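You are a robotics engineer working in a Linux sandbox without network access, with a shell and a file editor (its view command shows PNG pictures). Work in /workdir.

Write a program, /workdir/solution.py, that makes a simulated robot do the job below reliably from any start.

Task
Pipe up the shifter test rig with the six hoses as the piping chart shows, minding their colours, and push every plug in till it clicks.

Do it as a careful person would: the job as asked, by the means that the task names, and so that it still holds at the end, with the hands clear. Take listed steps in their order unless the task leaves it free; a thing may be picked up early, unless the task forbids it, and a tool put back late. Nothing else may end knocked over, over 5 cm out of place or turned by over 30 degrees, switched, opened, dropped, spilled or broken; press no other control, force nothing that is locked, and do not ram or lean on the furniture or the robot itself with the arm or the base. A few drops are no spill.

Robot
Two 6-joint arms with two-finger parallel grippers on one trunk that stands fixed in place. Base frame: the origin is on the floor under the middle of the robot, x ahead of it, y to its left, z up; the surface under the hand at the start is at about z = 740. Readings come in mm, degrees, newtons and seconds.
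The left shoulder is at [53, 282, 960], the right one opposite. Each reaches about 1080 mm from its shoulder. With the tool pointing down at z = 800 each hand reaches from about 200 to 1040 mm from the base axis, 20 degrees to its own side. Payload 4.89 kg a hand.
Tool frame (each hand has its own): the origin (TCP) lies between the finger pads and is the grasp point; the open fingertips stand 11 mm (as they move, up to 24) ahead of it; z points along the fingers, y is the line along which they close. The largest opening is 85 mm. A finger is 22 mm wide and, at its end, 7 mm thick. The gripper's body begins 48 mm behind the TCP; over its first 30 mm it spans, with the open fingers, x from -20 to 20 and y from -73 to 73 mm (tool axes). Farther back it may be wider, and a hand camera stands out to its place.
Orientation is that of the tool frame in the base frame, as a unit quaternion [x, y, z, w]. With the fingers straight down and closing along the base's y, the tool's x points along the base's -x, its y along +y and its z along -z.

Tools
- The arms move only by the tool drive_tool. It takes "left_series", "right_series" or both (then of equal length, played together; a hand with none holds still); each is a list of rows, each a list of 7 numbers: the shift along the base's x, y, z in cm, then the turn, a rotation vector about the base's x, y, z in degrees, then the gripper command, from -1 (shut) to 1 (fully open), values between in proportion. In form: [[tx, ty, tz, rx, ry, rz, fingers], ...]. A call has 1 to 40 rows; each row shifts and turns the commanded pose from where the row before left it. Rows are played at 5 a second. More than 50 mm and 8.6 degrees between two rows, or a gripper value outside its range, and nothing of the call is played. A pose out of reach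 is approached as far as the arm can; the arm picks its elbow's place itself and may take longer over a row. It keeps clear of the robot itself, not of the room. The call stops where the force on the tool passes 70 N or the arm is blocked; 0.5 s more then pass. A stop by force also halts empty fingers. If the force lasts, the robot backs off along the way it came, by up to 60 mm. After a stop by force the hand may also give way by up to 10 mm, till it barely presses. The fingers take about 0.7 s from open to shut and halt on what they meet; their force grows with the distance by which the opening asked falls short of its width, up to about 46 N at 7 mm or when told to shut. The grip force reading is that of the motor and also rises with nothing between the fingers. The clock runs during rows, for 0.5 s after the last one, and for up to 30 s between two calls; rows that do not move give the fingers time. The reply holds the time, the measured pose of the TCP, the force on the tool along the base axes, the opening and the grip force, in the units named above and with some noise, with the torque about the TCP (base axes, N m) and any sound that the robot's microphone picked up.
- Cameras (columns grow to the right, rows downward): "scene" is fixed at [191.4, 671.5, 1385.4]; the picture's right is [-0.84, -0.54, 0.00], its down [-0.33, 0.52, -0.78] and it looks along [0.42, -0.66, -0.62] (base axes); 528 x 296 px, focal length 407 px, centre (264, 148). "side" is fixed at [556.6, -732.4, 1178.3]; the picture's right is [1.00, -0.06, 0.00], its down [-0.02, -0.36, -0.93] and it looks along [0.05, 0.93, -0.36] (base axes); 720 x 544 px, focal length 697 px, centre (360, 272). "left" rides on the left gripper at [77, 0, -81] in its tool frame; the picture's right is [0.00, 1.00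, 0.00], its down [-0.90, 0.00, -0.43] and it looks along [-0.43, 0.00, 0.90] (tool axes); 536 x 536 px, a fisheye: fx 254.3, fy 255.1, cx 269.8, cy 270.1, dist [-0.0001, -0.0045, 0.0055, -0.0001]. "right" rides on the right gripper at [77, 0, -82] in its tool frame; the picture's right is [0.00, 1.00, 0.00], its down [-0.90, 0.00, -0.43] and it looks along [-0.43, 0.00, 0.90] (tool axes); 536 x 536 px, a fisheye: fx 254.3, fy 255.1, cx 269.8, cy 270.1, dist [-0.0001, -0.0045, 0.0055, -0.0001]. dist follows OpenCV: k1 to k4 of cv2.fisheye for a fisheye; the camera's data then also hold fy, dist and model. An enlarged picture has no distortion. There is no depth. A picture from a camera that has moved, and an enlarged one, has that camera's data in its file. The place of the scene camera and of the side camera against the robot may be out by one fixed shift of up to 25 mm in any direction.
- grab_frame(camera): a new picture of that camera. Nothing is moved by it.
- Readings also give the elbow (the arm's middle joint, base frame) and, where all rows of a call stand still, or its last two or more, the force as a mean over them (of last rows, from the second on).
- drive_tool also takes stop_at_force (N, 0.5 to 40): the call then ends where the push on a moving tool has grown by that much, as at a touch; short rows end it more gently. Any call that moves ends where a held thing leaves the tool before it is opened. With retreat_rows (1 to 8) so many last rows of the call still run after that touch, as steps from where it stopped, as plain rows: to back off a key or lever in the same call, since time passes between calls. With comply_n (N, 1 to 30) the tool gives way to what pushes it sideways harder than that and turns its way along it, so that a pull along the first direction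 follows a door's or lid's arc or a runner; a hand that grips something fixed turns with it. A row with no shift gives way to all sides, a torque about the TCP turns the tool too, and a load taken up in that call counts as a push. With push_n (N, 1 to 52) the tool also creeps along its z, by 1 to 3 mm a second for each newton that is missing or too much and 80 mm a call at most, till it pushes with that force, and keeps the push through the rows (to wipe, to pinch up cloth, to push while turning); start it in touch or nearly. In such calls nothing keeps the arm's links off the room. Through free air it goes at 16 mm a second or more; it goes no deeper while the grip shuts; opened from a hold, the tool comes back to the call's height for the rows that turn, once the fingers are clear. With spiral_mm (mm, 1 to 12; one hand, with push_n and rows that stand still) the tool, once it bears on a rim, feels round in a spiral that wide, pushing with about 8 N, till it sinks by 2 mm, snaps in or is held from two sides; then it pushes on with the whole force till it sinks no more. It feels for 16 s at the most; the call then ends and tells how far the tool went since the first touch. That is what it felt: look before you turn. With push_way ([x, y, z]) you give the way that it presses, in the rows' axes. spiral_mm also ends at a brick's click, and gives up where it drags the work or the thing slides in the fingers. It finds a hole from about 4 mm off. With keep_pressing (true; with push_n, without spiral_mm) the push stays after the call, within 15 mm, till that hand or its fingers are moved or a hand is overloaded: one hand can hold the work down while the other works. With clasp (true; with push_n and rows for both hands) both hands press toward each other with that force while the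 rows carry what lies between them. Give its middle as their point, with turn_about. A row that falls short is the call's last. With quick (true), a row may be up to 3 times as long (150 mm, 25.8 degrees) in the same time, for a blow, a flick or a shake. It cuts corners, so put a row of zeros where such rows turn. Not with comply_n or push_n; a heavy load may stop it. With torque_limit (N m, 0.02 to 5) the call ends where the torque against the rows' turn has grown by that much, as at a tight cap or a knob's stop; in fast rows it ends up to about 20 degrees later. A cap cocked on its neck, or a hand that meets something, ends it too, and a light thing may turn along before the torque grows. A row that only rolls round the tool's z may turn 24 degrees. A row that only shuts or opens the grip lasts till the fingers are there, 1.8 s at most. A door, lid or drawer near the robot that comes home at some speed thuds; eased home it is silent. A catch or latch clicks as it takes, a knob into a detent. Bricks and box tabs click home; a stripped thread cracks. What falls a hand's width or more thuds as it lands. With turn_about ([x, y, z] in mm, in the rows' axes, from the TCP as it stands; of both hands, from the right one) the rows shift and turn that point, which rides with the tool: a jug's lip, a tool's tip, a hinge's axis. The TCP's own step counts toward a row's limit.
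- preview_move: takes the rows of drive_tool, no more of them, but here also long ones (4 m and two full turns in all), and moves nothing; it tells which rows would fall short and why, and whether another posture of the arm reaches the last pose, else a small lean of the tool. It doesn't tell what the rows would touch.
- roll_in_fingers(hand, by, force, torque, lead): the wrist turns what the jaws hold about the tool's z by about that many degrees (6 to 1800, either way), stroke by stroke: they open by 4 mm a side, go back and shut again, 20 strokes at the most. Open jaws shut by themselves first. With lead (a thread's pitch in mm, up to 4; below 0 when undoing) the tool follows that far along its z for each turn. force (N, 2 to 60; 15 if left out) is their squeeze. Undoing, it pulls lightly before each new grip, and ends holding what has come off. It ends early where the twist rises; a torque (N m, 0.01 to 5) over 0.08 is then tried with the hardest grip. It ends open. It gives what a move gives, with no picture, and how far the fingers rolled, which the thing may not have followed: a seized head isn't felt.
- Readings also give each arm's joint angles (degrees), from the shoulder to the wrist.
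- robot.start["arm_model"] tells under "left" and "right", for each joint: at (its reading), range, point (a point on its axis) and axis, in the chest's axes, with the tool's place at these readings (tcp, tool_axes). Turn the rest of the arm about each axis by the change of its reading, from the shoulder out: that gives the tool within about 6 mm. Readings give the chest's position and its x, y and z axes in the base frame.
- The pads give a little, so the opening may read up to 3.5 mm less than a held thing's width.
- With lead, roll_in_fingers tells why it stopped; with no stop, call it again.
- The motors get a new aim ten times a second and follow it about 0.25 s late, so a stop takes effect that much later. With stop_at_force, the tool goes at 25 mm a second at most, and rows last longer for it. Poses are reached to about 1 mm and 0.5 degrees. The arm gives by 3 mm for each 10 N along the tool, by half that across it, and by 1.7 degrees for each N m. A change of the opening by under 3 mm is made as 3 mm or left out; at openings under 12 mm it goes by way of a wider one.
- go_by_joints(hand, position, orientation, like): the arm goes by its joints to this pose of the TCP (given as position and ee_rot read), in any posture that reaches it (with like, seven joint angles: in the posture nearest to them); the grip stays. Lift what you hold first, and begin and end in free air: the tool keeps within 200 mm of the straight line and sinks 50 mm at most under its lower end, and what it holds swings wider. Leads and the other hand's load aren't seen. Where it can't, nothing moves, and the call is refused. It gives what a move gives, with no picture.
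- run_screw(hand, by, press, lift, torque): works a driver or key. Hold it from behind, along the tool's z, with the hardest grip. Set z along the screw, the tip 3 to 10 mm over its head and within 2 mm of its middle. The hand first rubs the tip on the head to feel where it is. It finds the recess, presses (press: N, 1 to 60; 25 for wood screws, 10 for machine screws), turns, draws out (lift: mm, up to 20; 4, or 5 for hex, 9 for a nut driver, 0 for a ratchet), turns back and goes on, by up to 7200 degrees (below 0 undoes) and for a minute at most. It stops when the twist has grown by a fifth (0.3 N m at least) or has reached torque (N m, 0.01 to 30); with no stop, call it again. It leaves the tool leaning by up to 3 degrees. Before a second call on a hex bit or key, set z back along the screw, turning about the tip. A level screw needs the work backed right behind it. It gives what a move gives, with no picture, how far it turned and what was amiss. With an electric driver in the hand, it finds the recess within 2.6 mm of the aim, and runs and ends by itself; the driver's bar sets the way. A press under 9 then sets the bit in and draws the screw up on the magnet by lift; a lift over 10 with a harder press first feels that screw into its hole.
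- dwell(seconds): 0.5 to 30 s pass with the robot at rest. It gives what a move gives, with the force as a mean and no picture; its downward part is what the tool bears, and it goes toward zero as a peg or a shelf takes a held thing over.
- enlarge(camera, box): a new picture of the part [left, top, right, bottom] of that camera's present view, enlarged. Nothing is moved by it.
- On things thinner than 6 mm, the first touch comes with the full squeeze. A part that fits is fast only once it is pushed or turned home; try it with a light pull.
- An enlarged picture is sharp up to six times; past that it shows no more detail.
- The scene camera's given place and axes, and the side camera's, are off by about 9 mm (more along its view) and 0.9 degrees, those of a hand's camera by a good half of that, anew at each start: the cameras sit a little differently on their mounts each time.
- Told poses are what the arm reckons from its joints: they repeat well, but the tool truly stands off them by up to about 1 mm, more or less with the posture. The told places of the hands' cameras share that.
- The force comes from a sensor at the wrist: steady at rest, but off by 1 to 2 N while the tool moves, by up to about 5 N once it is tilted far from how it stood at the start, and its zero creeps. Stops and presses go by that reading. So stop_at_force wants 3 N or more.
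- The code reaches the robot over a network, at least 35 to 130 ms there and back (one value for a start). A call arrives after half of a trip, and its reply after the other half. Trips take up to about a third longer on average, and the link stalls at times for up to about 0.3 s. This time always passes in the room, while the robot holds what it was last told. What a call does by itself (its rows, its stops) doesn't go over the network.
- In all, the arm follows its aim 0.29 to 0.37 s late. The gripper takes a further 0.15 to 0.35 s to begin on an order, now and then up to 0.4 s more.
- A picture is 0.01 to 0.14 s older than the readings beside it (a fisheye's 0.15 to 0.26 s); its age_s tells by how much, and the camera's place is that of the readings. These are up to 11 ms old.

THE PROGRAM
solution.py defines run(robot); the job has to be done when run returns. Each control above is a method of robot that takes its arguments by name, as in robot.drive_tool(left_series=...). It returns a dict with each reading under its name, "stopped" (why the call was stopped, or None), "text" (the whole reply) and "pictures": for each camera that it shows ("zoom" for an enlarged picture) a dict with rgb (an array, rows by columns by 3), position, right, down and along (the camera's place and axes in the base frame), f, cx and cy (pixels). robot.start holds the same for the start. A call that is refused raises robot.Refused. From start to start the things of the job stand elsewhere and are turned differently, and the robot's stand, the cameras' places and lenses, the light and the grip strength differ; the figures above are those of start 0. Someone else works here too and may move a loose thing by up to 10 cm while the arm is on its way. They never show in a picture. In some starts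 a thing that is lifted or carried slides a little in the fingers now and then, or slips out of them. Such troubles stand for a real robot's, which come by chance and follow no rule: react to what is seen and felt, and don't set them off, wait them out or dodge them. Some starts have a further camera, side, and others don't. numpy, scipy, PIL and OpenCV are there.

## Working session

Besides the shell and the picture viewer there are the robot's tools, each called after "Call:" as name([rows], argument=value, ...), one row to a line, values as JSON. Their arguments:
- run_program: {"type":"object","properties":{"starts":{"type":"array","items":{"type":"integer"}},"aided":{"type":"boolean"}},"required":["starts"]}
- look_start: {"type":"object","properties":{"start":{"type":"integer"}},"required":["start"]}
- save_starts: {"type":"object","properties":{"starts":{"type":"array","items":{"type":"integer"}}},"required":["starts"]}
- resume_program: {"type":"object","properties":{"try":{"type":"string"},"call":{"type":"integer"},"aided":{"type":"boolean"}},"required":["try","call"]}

Start 0 reads:
clock: 0.0
left_position: [587.3, 258.5, 1066.4]
left_ee_rot: [-0.001, 1.0, 0.0, 0.0]
left_contact_force: [0.0, 0.0, 0.0]
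left_torque: [0.0, 0.0, 0.0]
left_finger_gap: 85.2
left_grasp_force: 0.0
left_joint angles: [3.0, 6.7, 0.0, 94.1, 100.9, 90.0, 3.1]
left_elbow: [109.0, 410.2, 1382.0]
right_position: [542.5, -140.0, 1017.0]
right_ee_rot: [0.0, 1.0, 0.0, 0.0]
right_contact_force: [0.0, 0.0, 0.0]
right_torque: [0.0, 0.0, 0.0]
right_finger_gap: 85.2
right_grasp_force: 0.1
right_joint angles: [16.2, 9.3, 0.0, 98.6, 107.9, 90.0, 16.2]
right_elbow: [124.1, -394.0, 1379.0]
chest position: [0.0, 0.1, 960.1]
chest axes: [[1.0, 0.0, 0.0], [0.0, 1.0, 0.0], [0.0, 0.0, 1.0]]
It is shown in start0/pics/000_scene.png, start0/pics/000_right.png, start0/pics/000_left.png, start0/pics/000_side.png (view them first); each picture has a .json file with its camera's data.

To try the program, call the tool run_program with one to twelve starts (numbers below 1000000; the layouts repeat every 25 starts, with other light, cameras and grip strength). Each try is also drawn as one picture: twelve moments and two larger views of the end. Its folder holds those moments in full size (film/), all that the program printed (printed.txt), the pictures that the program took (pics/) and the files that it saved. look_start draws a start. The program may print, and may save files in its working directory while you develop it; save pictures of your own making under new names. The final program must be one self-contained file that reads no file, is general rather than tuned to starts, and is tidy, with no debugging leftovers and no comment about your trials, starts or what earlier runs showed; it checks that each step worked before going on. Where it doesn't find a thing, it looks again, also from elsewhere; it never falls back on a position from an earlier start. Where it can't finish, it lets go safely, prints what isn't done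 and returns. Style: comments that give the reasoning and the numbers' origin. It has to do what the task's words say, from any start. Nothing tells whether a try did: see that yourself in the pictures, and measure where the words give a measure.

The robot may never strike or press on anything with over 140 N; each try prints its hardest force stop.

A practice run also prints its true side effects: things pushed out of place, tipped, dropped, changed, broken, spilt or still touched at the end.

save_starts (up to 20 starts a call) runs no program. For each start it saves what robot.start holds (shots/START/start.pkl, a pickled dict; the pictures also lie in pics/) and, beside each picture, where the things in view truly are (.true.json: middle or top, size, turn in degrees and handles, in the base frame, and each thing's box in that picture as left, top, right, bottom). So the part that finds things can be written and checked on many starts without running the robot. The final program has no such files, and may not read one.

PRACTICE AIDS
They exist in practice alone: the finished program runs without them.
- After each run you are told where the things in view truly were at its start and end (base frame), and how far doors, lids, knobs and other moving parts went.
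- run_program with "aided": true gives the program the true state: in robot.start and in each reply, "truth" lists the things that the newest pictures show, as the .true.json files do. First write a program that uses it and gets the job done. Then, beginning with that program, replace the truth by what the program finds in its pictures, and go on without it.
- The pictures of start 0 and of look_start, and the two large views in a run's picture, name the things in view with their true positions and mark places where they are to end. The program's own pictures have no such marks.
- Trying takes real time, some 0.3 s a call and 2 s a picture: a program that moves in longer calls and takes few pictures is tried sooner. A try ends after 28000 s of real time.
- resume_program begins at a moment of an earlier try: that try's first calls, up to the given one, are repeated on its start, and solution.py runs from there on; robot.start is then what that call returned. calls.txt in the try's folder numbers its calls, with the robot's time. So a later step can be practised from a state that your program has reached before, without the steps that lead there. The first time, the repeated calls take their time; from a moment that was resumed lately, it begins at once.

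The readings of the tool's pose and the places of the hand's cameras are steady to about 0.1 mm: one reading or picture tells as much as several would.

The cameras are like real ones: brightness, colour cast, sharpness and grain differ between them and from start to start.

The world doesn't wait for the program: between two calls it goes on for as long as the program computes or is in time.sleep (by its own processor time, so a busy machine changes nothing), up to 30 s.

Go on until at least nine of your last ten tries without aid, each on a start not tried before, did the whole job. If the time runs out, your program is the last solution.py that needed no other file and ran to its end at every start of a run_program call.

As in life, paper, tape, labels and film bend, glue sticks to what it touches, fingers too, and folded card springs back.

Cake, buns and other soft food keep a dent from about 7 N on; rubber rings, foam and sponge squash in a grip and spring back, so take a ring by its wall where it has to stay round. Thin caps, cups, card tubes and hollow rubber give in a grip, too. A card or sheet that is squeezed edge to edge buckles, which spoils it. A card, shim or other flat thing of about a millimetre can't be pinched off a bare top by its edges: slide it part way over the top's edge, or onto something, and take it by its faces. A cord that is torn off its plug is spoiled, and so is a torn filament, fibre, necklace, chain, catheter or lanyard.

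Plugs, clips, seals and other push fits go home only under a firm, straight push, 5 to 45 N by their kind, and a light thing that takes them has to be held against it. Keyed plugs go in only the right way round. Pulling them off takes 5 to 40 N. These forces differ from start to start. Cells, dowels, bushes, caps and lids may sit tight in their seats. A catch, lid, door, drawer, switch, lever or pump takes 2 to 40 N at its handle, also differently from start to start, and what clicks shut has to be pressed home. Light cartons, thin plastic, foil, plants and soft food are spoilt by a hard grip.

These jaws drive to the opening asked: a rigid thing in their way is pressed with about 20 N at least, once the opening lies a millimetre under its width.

```bash
cd /workdir; ls -laR . | head -50; cat start0/pics/*.json; nproc; free -g; python3 -V; python3 -c "import cv2, scipy, numpy; print(cv2.__version__, scipy.__version__, numpy.__version__)"
```

```text
.:
total 16
drwxr-xr-x  4 agent agent 4096 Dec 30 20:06 .
drwxr-xr-x 22 root  root  4096 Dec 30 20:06 ..
drwxr-xr-x  2 agent agent 4096 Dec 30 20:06 pics
drwxr-xr-x  3 agent agent 4096 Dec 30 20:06 start0

./pics:
total 8
drwxr-xr-x 2 agent agent 4096 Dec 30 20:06 .
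drwxr-xr-x 4 agent agent 4096 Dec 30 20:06 ..

./start0:
total 12
drwxr-xr-x 3 agent agent 4096 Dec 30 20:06 .
drwxr-xr-x 4 agent agent 4096 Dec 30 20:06 ..
drwxr-xr-x 2 agent agent 4096 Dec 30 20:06 pics

./start0/pics:
total 1644
drwxr-xr-x 2 agent agent   4096 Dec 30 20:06 .
drwxr-xr-x 3 agent agent   4096 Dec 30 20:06 ..
-rw-r--r-- 1 agent agent    271 Jan  1  1970 000_left.json
-rw-r--r-- 1 agent agent 425026 Jan  1  1970 000_left.png
-rw-r--r-- 1 agent agent    274 Jan  1  1970 000_right.json
-rw-r--r-- 1 agent agent 382451 Jan  1  1970 000_right.png
-rw-r--r-- 1 agent agent    197 Jan  1  1970 000_scene.json
-rw-r--r-- 1 agent agent 248973 Jan  1  1970 000_scene.png
-rw-r--r-- 1 agent agent    197 Jan  1  1970 000_side.json
-rw-r--r-- 1 agent agent 596438 Jan  1  1970 000_side.png
{"position": [511.2, 258.0, 1147.0], "right": [0.0005, 1.0, 0.0007], "down": [0.9025, -0.0008, 0.4305], "along": [0.4305, 0.0004, -0.9026], "f": 254.3, "cx": 269.8, "cy": 270.1, "fy": 255.1, "dist": [-0.0001, -0.0045, 0.0055, -0.0001], "model": "fisheye", "age_s": 0.203}{"position": [465.7, -139.2, 1098.8], "right": [0.0015, 1.0, -0.0002], "down": [0.9033, -0.0013, 0.4291], "along": [0.4291, -0.0008, -0.9033], "f": 254.3, "cx": 269.8, "cy": 270.1, "fy": 255.1, "dist": [-0.0001, -0.0045, 0.0055, -0.0001], "model": "fisheye", "age_s": 0.215}{"position": [191.4, 671.5, 1385.4], "right": [-0.8419, -0.5396, 0.0], "down": [-0.3349, 0.5225, -0.7841], "along": [0.4231, -0.6601, -0.6207], "f": 406.6, "cx": 264.0, "cy": 148.0, "age_s": 0.033}{"position": [556.6, -732.4, 1178.3], "right": [0.9984, -0.0564, 0.0], "down": [-0.0206, -0.3639, -0.9312], "along": [0.0525, 0.9297, -0.3645], "f": 696.6, "cx": 360.0, "cy": 272.0, "age_s": 0.022}2
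               total        used        free      shared  buff/cache   available
Mem:               3           0           3           0           0           3
Swap:              0           0           0
Python 3.13.15
4.12.0 1.16.1 2.3.5
```

View /workdir/start0/pics/000_scene.png

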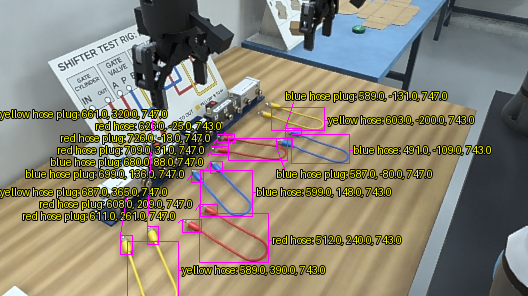

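View /workdir/start0/pics/000_right.png

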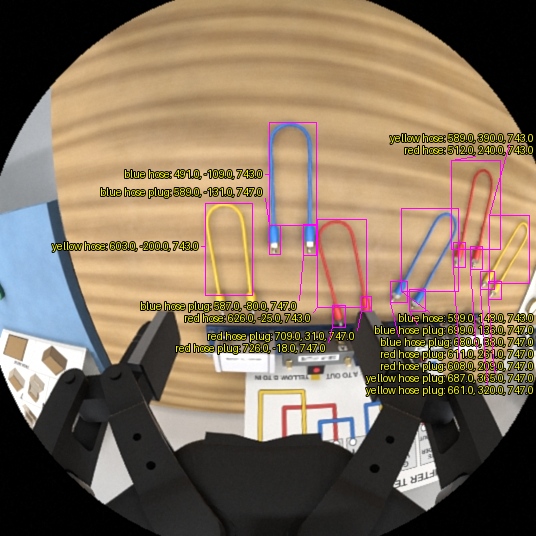

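View /workdir/start0/pics/000_left.png

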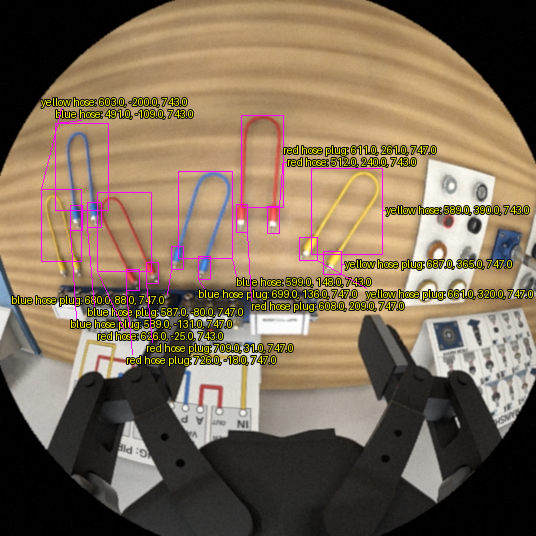

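View /workdir/start0/pics/000_side.png

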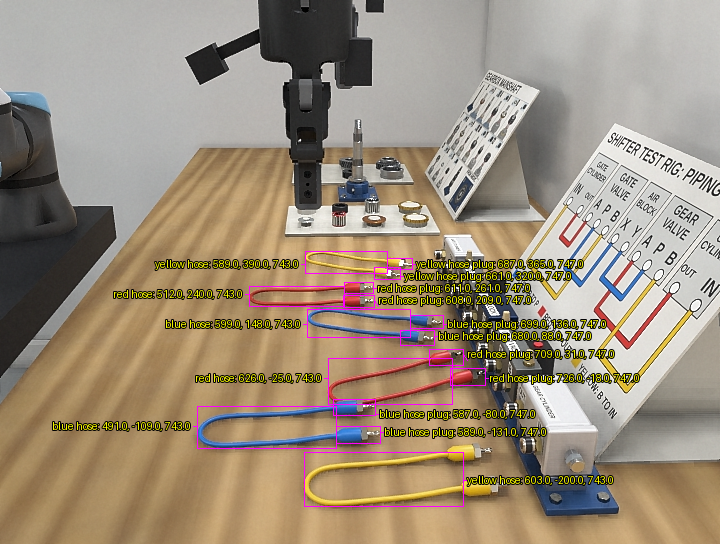

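Call:
save_starts(starts=[0,1,2,3,4,5,6,7,8,9,10,11,12,13,14,15,16,17,18,19])

```text
shots/0: start.pkl, pics/000_scene.true.json, pics/000_right.true.json, pics/000_left.true.json, pics/000_side.true.json
shots/1: start.pkl, pics/000_scene.true.json, pics/000_right.true.json, pics/000_left.true.json, pics/000_side.true.json
shots/2: start.pkl, pics/000_scene.true.json, pics/000_right.true.json, pics/000_left.true.json, pics/000_side.true.json
shots/3: start.pkl, pics/000_scene.true.json, pics/000_right.true.json, pics/000_left.true.json, pics/000_side.true.json
shots/4: start.pkl, pics/000_scene.true.json, pics/000_right.true.json, pics/000_left.true.json, pics/000_side.true.json
shots/5: start.pkl, pics/000_scene.true.json, pics/000_right.true.json, pics/000_left.true.json, pics/000_side.true.json
shots/6: start.pkl, pics/000_scene.true.json, pics/000_right.true.json, pics/000_left.true.json, pics/000_side.true.json
shots/7: start.pkl, pics/000_scene.true.json, pics/000_right.true.json, pics/000_left.true.json, pics/000_side.true.json
shots/8: start.pkl, pics/000_scene.true.json, pics/000_right.true.json, pics/000_left.true.json, pics/000_side.true.json
shots/9: start.pkl, pics/000_scene.true.json, pics/000_right.true.json, pics/000_left.true.json, pics/000_side.true.json
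shots/10: start.pkl, pics/000_scene.true.json, pics/000_right.true.json, pics/000_left.true.json, pics/000_side.true.json
shots/11: start.pkl, pics/000_scene.true.json, pics/000_right.true.json, pics/000_left.true.json, pics/000_side.true.json
shots/12: start.pkl, pics/000_scene.true.json, pics/000_right.true.json, pics/000_left.true.json, pics/000_side.true.json
shots/13: start.pkl, pics/000_scene.true.json, pics/000_right.true.json, pics/000_left.true.json, pics/000_side.true.json
shots/14: start.pkl, pics/000_scene.true.json, pics/000_right.true.json, pics/000_left.true.json, pics/000_side.true.json
shots/15: start.pkl, pics/000_scene.true.json, pics/000_right.true.json, pics/000_left.true.json, pics/000_side.true.json
shots/16: start.pkl, pics/000_scene.true.json, pics/000_right.true.json, pics/000_left.true.json, pics/000_side.true.json
shots/17: start.pkl, pics/000_scene.true.json, pics/000_right.true.json, pics/000_left.true.json, pics/000_side.true.json
shots/18: start.pkl, pics/000_scene.true.json, pics/000_right.true.json, pics/000_left.true.json, pics/000_side.true.json
shots/19: start.pkl, pics/000_scene.true.json, pics/000_right.true.json, pics/000_left.true.json, pics/000_side.true.json
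```

Call:
look_start(start=1)

```text
clock: 0.0
left_position: [487.0, 277.4, 1099.9]
left_ee_rot: [0.0, 1.0, 0.0, 0.0]
left_contact_force: [0.0, 0.0, 0.0]
left_torque: [0.0, 0.0, 0.0]
left_finger_gap: 85.0
left_grasp_force: 0.0
left_joint angles: [1.1, -8.2, 0.0, 103.8, 95.7, 90.0, 1.1]
left_elbow: [-1.0, 414.1, 1381.1]
right_position: [676.0, -208.4, 1019.1]
right_ee_rot: [0.0, 1.0, 0.0, 0.0]
right_contact_force: [0.0, 0.0, 0.0]
right_torque: [0.0, 0.0, 0.0]
right_finger_gap: 85.0
right_grasp_force: 0.0
right_joint angles: [7.1, 21.7, 0.0, 82.2, 103.8, 90.0, 7.1]
right_elbow: [215.0, -393.9, 1354.9]
chest position: [-0.0, 0.0, 960.0]
chest axes: [[1.0, 0.0, 0.0], [0.0, 1.0, 0.0], [0.0, 0.0, 1.0]]
pictures: runs/002_start1/pics/000_scene.png, runs/002_start1/pics/000_right.png, runs/002_start1/pics/000_left.png, runs/002_start1/pics/000_side.png
```

```bash
cd /workdir; ls; ls shots/0 shots/0/pics; cat shots/0/pics/000_side.true.json; echo; python3 -c "
import pickle
d=pickle.load(open('shots/0/start.pkl','rb'))
for k,v in d.items():
    if k=='pictures':
        for c,p in v.items(): print(c,{a:(b if a!='rgb' else b.shape) for a,b in p.items()})
    else: print(k, v)
"
```

```text
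pics
runs
shots
start0
shots/0:
pics
start.pkl

shots/0/pics:
000_left.json
000_left.png
000_left.true.json
000_right.json
000_right.png
000_right.true.json
000_scene.json
000_scene.png
000_scene.true.json
000_side.json
000_side.png
000_side.true.json
{"time_s": 0.0, "things": [{"name": "blue hose", "centre": [599.0, 148.0, 743.0], "corners": [[537.0, 152.0, 742.0], [661.0, 95.0, 747.0], [680.0, 144.0, 747.0], [551.0, 187.0, 742.0]], "top_z": 747.0, "box": [307, 309, 410, 337]}, {"name": "blue hose plug", "centre": [699.0, 136.0, 747.0], "size": [17.0, 15.0, 45.0], "yaw": -112.0, "tilt": 91, "foot_top_z": [740.0, 755.0], "box": [410, 315, 443, 328]}, {"name": "blue hose plug", "centre": [680.0, 88.0, 747.0], "size": [17.0, 15.0, 45.0], "yaw": -112.0, "tilt": 91, "foot_top_z": [740.0, 755.0], "box": [400, 330, 434, 345]}, {"name": "blue hose", "centre": [491.0, -109.0, 743.0], "corners": [[431.0, -92.0, 742.0], [432.0, -129.0, 742.0], [568.0, -132.0, 747.0], [566.0, -80.0, 747.0]], "top_z": 747.0, "box": [197, 406, 336, 448]}, {"name": "blue hose plug", "centre": [587.0, -80.0, 747.0], "size": [17.0, 15.0, 45.0], "yaw": -88.0, "tilt": 91, "foot_top_z": [740.0, 755.0], "box": [333, 399, 375, 415]}, {"name": "blue hose plug", "centre": [589.0, -131.0, 747.0], "size": [17.0, 15.0, 45.0], "yaw": -88.0, "tilt": 91, "foot_top_z": [740.0, 755.0], "box": [336, 426, 380, 443]}, {"name": "red hose", "centre": [512.0, 240.0, 743.0], "corners": [[452.0, 225.0, 742.0], [587.0, 210.0, 747.0], [590.0, 262.0, 747.0], [454.0, 262.0, 742.0]], "top_z": 747.0, "box": [249, 286, 344, 306]}, {"name": "red hose plug", "centre": [611.0, 261.0, 747.0], "size": [17.0, 15.0, 45.0], "yaw": -93.0, "tilt": 91, "foot_top_z": [740.0, 755.0], "box": [344, 282, 373, 293]}, {"name": "red hose plug", "centre":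 [608.0, 209.0, 747.0], "size": [17.0, 15.0, 45.0], "yaw": -93.0, "tilt": 91, "foot_top_z": [740.0, 755.0], "box": [343, 295, 374, 307]}, {"name": "red hose", "centre": [626.0, -25.0, 743.0], "corners": [[564.0, -27.0, 742.0], [576.0, -62.0, 742.0], [707.0, -24.0, 747.0], [690.0, 25.0, 747.0]], "top_z": 747.0, "box": [328, 358, 452, 404]}, {"name": "red hose plug", "centre": [709.0, 31.0, 747.0], "size": [17.0, 15.0, 45.0], "yaw": -71.0, "tilt": 91, "foot_top_z": [740.0, 755.0], "box": [429, 349, 463, 365]}, {"name": "red hose plug", "centre": [726.0, -18.0, 747.0], "size": [17.0, 15.0, 45.0], "yaw": -71.0, "tilt": 91, "foot_top_z": [740.0, 755.0], "box": [450, 368, 485, 385]}, {"name": "yellow hose", "centre": [589.0, 390.0, 743.0], "corners": [[529.0, 403.0, 742.0], [643.0, 330.0, 747.0], [669.0, 375.0, 747.0], [547.0, 436.0, 742.0]], "top_z": 747.0, "box": [305, 251, 387, 273]}, {"name": "yellow hose plug", "centre": [687.0, 365.0, 747.0], "size": [17.0, 15.0, 45.0], "yaw": -119.0, "tilt": 91, "foot_top_z": [740.0, 755.0], "box": [387, 258, 412, 269]}, {"name": "yellow hose plug", "centre": [661.0, 320.0, 747.0], "size": [17.0, 15.0, 45.0], "yaw": -119.0, "tilt": 91, "foot_top_z": [740.0, 755.0], "box": [374, 267, 400, 279]}, {"name": "yellow hose", "centre": [603.0, -200.0, 743.0], "corners": [[543.0, -186.0, 742.0], [546.0, -223.0, 742.0], [682.0, -220.0, 747.0], [678.0, -168.0, 747.0]], "top_z": 747.0, "box": [304, 452, 463, 506]}]}
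stopped None
text clock: 0.0
left_position: [587.3, 258.5, 1066.4]
left_ee_rot: [-0.001, 1.0, 0.0, 0.0]
left_contact_force: [0.0, 0.0, 0.0]
left_torque: [0.0, 0.0, 0.0]
left_finger_gap: 85.2
left_grasp_force: 0.0
left_joint angles: [3.0, 6.7, 0.0, 94.1, 100.9, 90.0, 3.1]
left_elbow: [109.0, 410.2, 1382.0]
right_position: [542.5, -140.0, 1017.0]
right_ee_rot: [0.0, 1.0, 0.0, 0.0]
right_contact_force: [0.0, 0.0, 0.0]
right_torque: [0.0, 0.0, 0.0]
right_finger_gap: 85.2
right_grasp_force: 0.1
right_joint angles: [16.2, 9.3, 0.0, 98.6, 107.9, 90.0, 16.2]
right_elbow: [124.1, -394.0, 1379.0]
chest position: [0.0, 0.1, 960.1]
chest axes: [[1.0, 0.0, 0.0], [0.0, 1.0, 0.0], [0.0, 0.0, 1.0]]
clock 0.0
left_position [587.3, 258.5, 1066.4]
left_ee_rot [-0.001, 1.0, 0.0, 0.0]
left_contact_force [0.0, 0.0, 0.0]
left_torque [0.0, 0.0, 0.0]
left_finger_gap 85.2
left_grasp_force 0.0
left_joint angles [3.0, 6.7, 0.0, 94.1, 100.9, 90.0, 3.1]
left_elbow [109.0, 410.2, 1382.0]
right_position [542.5, -140.0, 1017.0]
right_ee_rot [0.0, 1.0, 0.0, 0.0]
right_contact_force [0.0, 0.0, 0.0]
right_torque [0.0, 0.0, 0.0]
right_finger_gap 85.2
right_grasp_force 0.1
right_joint angles [16.2, 9.3, 0.0, 98.6, 107.9, 90.0, 16.2]
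right_elbow [124.1, -394.0, 1379.0]
chest position [0.0, 0.1, 960.1]
chest axes [[1.0, 0.0, 0.0], [0.0, 1.0, 0.0], [0.0, 0.0, 1.0]]
scene {'position': array([ 191.4,  671.5, 1385.4]), 'right': array([-0.8419, -0.5396,  0.    ]), 'down': array([-0.3349,  0.5225, -0.7841]), 'along': array([ 0.4231, -0.6601, -0.6207]), 'f': 406.6, 'cx': 264.0, 'cy': 148.0, 'age_s': 0.033, 'rgb': (296, 528, 3)}
right {'position': array([ 465.7, -139.2, 1098.8]), 'right': array([ 1.5e-03,  1.0e+00, -2.0e-04]), 'down': array([ 0.9033, -0.0013,  0.4291]), 'along': array([ 4.291e-01, -8.000e-04, -9.033e-01]), 'f': 254.3, 'cx': 269.8, 'cy': 270.1, 'fy': 255.1, 'dist': array([-0.0001, -0.0045,  0.0055, -0.0001]), 'model': 'fisheye', 'age_s': 0.215, 'rgb': (536, 536, 3)}
left {'position': array([ 511.2,  258. , 1147. ]), 'right': array([5.e-04, 1.e+00, 7.e-04]), 'down': array([ 9.025e-01, -8.000e-04,  4.305e-01]), 'along': array([ 4.305e-01,  4.000e-04, -9.026e-01]), 'f': 254.3, 'cx': 269.8, 'cy': 270.1, 'fy': 255.1, 'dist': array([-0.0001, -0.0045,  0.0055, -0.0001]), 'model': 'fisheye', 'age_s': 0.203, 'rgb': (536, 536, 3)}
side {'position': array([ 556.6, -732.4, 1178.3]), 'right': array([ 0.9984, -0.0564,  0.    ]), 'down': array([-0.0206, -0.3639, -0.9312]), 'along': array([ 0.0525,  0.9297, -0.3645]), 'f': 696.6, 'cx': 360.0, 'cy': 272.0, 'age_s': 0.022, 'rgb': (544, 720, 3)}
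arm_model {'left': {'at': [2.98, 6.7, 0.0, 94.15, 100.9, 90.03, 3.06], 'range': [[-170.0, 170.0], [-95.0, 112.0], [0.0, 0.0], [2.0, 164.0], [-66.0, 273.0], [-170.0, 170.0], [-175.0, 175.0]], 'point': [[60.0, 420.0, 0.0], [52.8, 282.2, 0.0], [52.8, 282.2, 0.0], [109.2, 410.4, 422.1], [493.7, 390.4, 348.3], [487.1, 263.6, 348.3], [587.0, 258.5, 248.4]], 'axis': [[0.0, 0.0, -1.0], [0.0519, 0.9986, 0.0], [0.0, 0.0, 0.0], [0.0519, 0.9986, 0.0], [-0.0519, -0.9986, 0.0], [0.9987, -0.0519, 0.0008], [-0.0008, -0.0005, 1.0]], 'slides': [False, False, False, False, False, False, False], 'tcp': [587.1, 258.5, 106.3], 'tool_axes': [[-1.0, -0.0014, -0.0008], [-0.0014, 1.0, 0.0005], [0.0008, 0.0005, -1.0]]}, 'right': {'at': [16.24, 9.3, 0.0, 98.59, 107.86, 90.01, 16.22], 'range': [[-170.0, 170.0], [-95.0, 112.0], [0.0, 0.0], [2.0, 164.0], [-66.0, 273.0], [-170.0, 170.0], [-175.0, 175.0]], 'point': [[60.0, -420.0, 0.0], [21.4, -287.5, 0.0], [21.4, -287.5, 0.0], [124.0, -394.1, 419.4], [482.2, -289.8, 299.0], [446.6, -167.8, 299.0], [542.6, -139.9, 198.9]], 'axis': [[0.0, 0.0, 1.0], [-0.2796, 0.9601, 0.0], [0.0, 0.0, 0.0], [-0.2796, 0.9601, 0.0], [0.2796, -0.9601, 0.0], [-0.9601, -0.2796, 0.0007], [-0.0006, -0.0003, -1.0]], 'slides': [False, False, False, False, False, False, False], 'tcp': [542.5, -139.9, 56.8], 'tool_axes': [[-1.0, -0.0003, 0.0006], [-0.0003, 1.0, -0.0003], [-0.0006, -0.0003, -1.0]]}}
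```

View /workdir/runs/002_start1/pics/000_side.png

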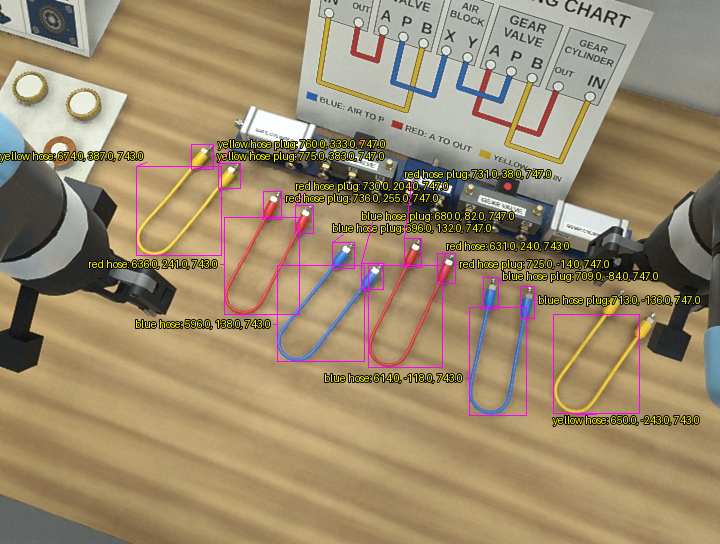

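Call:
save_starts(starts=[20,21,22,23,24])

```text
shots/20: start.pkl, pics/000_scene.true.json, pics/000_right.true.json, pics/000_left.true.json, pics/000_side.true.json
shots/21: start.pkl, pics/000_scene.true.json, pics/000_right.true.json, pics/000_left.true.json, pics/000_side.true.json
shots/22: start.pkl, pics/000_scene.true.json, pics/000_right.true.json, pics/000_left.true.json, pics/000_side.true.json
shots/23: start.pkl, pics/000_scene.true.json, pics/000_right.true.json, pics/000_left.true.json, pics/000_side.true.json
shots/24: start.pkl, pics/000_scene.true.json, pics/000_right.true.json, pics/000_left.true.json, pics/000_side.true.json
```

```bash
cd /workdir; mkdir -p v; cat > mont.py <<'E'
import pickle, cv2, numpy as np, sys
def load(s): return pickle.load(open(f'shots/{s}/start.pkl','rb'))
def sheet(ims, cols, w, h):
    rows=(len(ims)+cols-1)//cols
    out=np.zeros((rows*h,cols*w,3),np.uint8)
    for i,(t,im) in enumerate(ims):
        s=min(w/im.shape[1],h/im.shape[0])
        im=cv2.resize(im,None,fx=s,fy=s,interpolation=cv2.INTER_AREA if s<1 else cv2.INTER_CUBIC)
        im=np.ascontiguousarray(im)
        cv2.putText(im,str(t),(4,16),0,0.55,(255,0,255),2)
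        out[(i//cols)*h:(i//cols)*h+im.shape[0],(i%cols)*w:(i%cols)*w+im.shape[1]]=im
    return out
def save(n,im): cv2.imwrite(n,im[...,::-1])
if __name__=='__main__':
    D={s:load(s) for s in range(25)}
    for s,d in D.items():
        print(s,d['left_position'],d['right_position'],d['chest position'],{c:(p['rgb'].shape[:2],round(p['f'])) for c,p in d['pictures'].items()})
    save('v/scene.png',sheet([(s,d['pictures']['scene']['rgb']) for s,d in D.items()],4,480,280))
    save('v/side.png',sheet([(s,d['pictures']['side']['rgb']) for s,d in D.items() if 'side' in d['pictures']],4,480,360))
E
python3 mont.py
```

```text
0 [587.3, 258.5, 1066.4] [542.5, -140.0, 1017.0] [0.0, 0.1, 960.1] {'scene': ((296, 528), 407), 'right': ((536, 536), 254), 'left': ((536, 536), 254), 'side': ((544, 720), 697)}
1 [487.0, 277.4, 1099.9] [676.0, -208.4, 1019.1] [-0.0, 0.0, 960.0] {'scene': ((296, 528), 370), 'right': ((536, 536), 254), 'left': ((536, 536), 254), 'side': ((544, 720), 724)}
2 [627.4, 261.8, 1097.2] [543.5, -138.8, 1062.7] [-0.0, -0.1, 960.0] {'scene': ((296, 528), 369), 'right': ((536, 536), 254), 'left': ((536, 536), 254), 'side': ((544, 720), 622)}
3 [531.6, 176.1, 1023.2] [553.4, -255.9, 1085.2] [-0.1, 0.3, 960.0] {'scene': ((296, 528), 354), 'right': ((536, 536), 254), 'left': ((536, 536), 254), 'side': ((544, 720), 679)}
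4 [647.3, 346.0, 1026.2] [577.9, -191.0, 1023.8] [-0.2, 0.1, 959.8] {'scene': ((296, 528), 407), 'right': ((536, 536), 254), 'left': ((536, 536), 254), 'side': ((544, 720), 747)}
5 [532.1, 175.7, 1109.7] [524.7, -197.3, 1079.5] [-0.1, -0.1, 960.0] {'scene': ((296, 528), 373), 'right': ((536, 536), 254), 'left': ((536, 536), 254), 'side': ((544, 720), 678)}
6 [643.4, 272.3, 1038.6] [511.1, -230.6, 1113.7] [0.0, -0.0, 959.9] {'scene': ((296, 528), 382), 'right': ((536, 536), 254), 'left': ((536, 536), 254), 'side': ((544, 720), 664)}
7 [550.2, 340.6, 1064.7] [512.7, -226.2, 1120.8] [-0.0, -0.1, 959.9] {'scene': ((296, 528), 180), 'right': ((536, 536), 254), 'left': ((536, 536), 254), 'side': ((544, 720), 747)}
8 [531.6, 177.6, 1091.9] [527.9, -187.8, 1106.2] [0.2, 0.1, 960.0] {'scene': ((296, 528), 385), 'right': ((536, 536), 254), 'left': ((536, 536), 254), 'side': ((544, 720), 698)}
9 [486.9, 277.4, 1112.2] [639.4, -260.2, 1076.2] [-0.1, 0.2, 960.0] {'scene': ((296, 528), 387), 'right': ((536, 536), 254), 'left': ((536, 536), 254), 'side': ((544, 720), 671)}
10 [561.6, 232.3, 1077.8] [557.1, -263.9, 1092.4] [0.0, 0.0, 960.2] {'scene': ((296, 528), 385), 'right': ((536, 536), 254), 'left': ((536, 536), 254), 'side': ((544, 720), 659)}
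11 [552.4, 283.8, 1018.8] [554.1, -87.4, 1080.3] [-0.1, 0.1, 960.0] {'scene': ((296, 528), 370), 'right': ((536, 536), 254), 'left': ((536, 536), 254), 'side': ((544, 720), 645)}
12 [630.9, 299.6, 1123.9] [521.2, -206.3, 1089.8] [0.1, 0.1, 960.0] {'scene': ((296, 528), 407), 'right': ((536, 536), 254), 'left': ((536, 536), 254), 'side': ((544, 720), 638)}
13 [583.5, 310.7, 1083.4] [564.4, -253.7, 1049.4] [0.0, 0.0, 960.0] {'scene': ((296, 528), 392), 'right': ((536, 536), 254), 'left': ((536, 536), 254), 'side': ((544, 720), 678)}
14 [558.4, 304.6, 1060.8] [662.4, -296.7, 1025.6] [0.0, -0.0, 959.9] {'scene': ((296, 528), 362), 'right': ((536, 536), 254), 'left': ((536, 536), 254), 'side': ((544, 720), 747)}
15 [514.1, 224.9, 1108.2] [647.9, -184.0, 1064.6] [-0.3, 0.1, 960.0] {'scene': ((296, 528), 398), 'right': ((536, 536), 254), 'left': ((536, 536), 254), 'side': ((544, 720), 747)}
16 [627.2, 218.7, 1116.9] [525.3, -194.8, 1068.9] [-0.0, 0.1, 959.9] {'scene': ((296, 528), 352), 'right': ((536, 536), 254), 'left': ((536, 536), 254), 'side': ((544, 720), 644)}
17 [669.6, 240.7, 1055.7] [523.7, -199.1, 1102.8] [-0.0, 0.0, 959.9] {'scene': ((296, 528), 377), 'right': ((536, 536), 254), 'left': ((536, 536), 254), 'side': ((544, 720), 648)}
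18 [580.1, 120.6, 1068.3] [538.1, -273.2, 1086.8] [-0.0, -0.1, 960.1] {'scene': ((296, 528), 405), 'right': ((536, 536), 254), 'left': ((536, 536), 254), 'side': ((544, 720), 680)}
19 [636.1, 276.8, 1053.3] [546.5, -124.0, 1078.7] [-0.1, 0.3, 960.0] {'scene': ((296, 528), 403), 'right': ((536, 536), 254), 'left': ((536, 536), 254), 'side': ((544, 720), 712)}
20 [591.1, 165.9, 1036.9] [653.4, -412.2, 1027.4] [-0.0, -0.0, 959.9] {'scene': ((296, 528), 407), 'right': ((536, 536), 254), 'left': ((536, 536), 254), 'side': ((544, 720), 666)}
21 [701.5, 342.2, 1042.2] [586.9, -208.0, 1078.9] [0.1, 0.1, 960.2] {'scene': ((296, 528), 407), 'right': ((536, 536), 254), 'left': ((536, 536), 254), 'side': ((544, 720), 714)}
22 [634.0, 323.8, 1044.2] [638.6, -301.9, 1054.0] [0.1, 0.1, 959.9] {'scene': ((296, 528), 375), 'right': ((536, 536), 254), 'left': ((536, 536), 254), 'side': ((544, 720), 747)}
23 [594.4, 285.5, 1116.6] [525.8, -193.5, 1061.0] [-0.1, 0.0, 960.1] {'scene': ((296, 528), 339), 'right': ((536, 536), 254), 'left': ((536, 536), 254), 'side': ((544, 720), 700)}
24 [541.3, 146.5, 1077.0] [512.2, -227.2, 1110.4] [0.1, -0.0, 960.0] {'scene': ((296, 528), 396), 'right': ((536, 536), 254), 'left': ((536, 536), 254), 'side': ((544, 720), 747)}
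```

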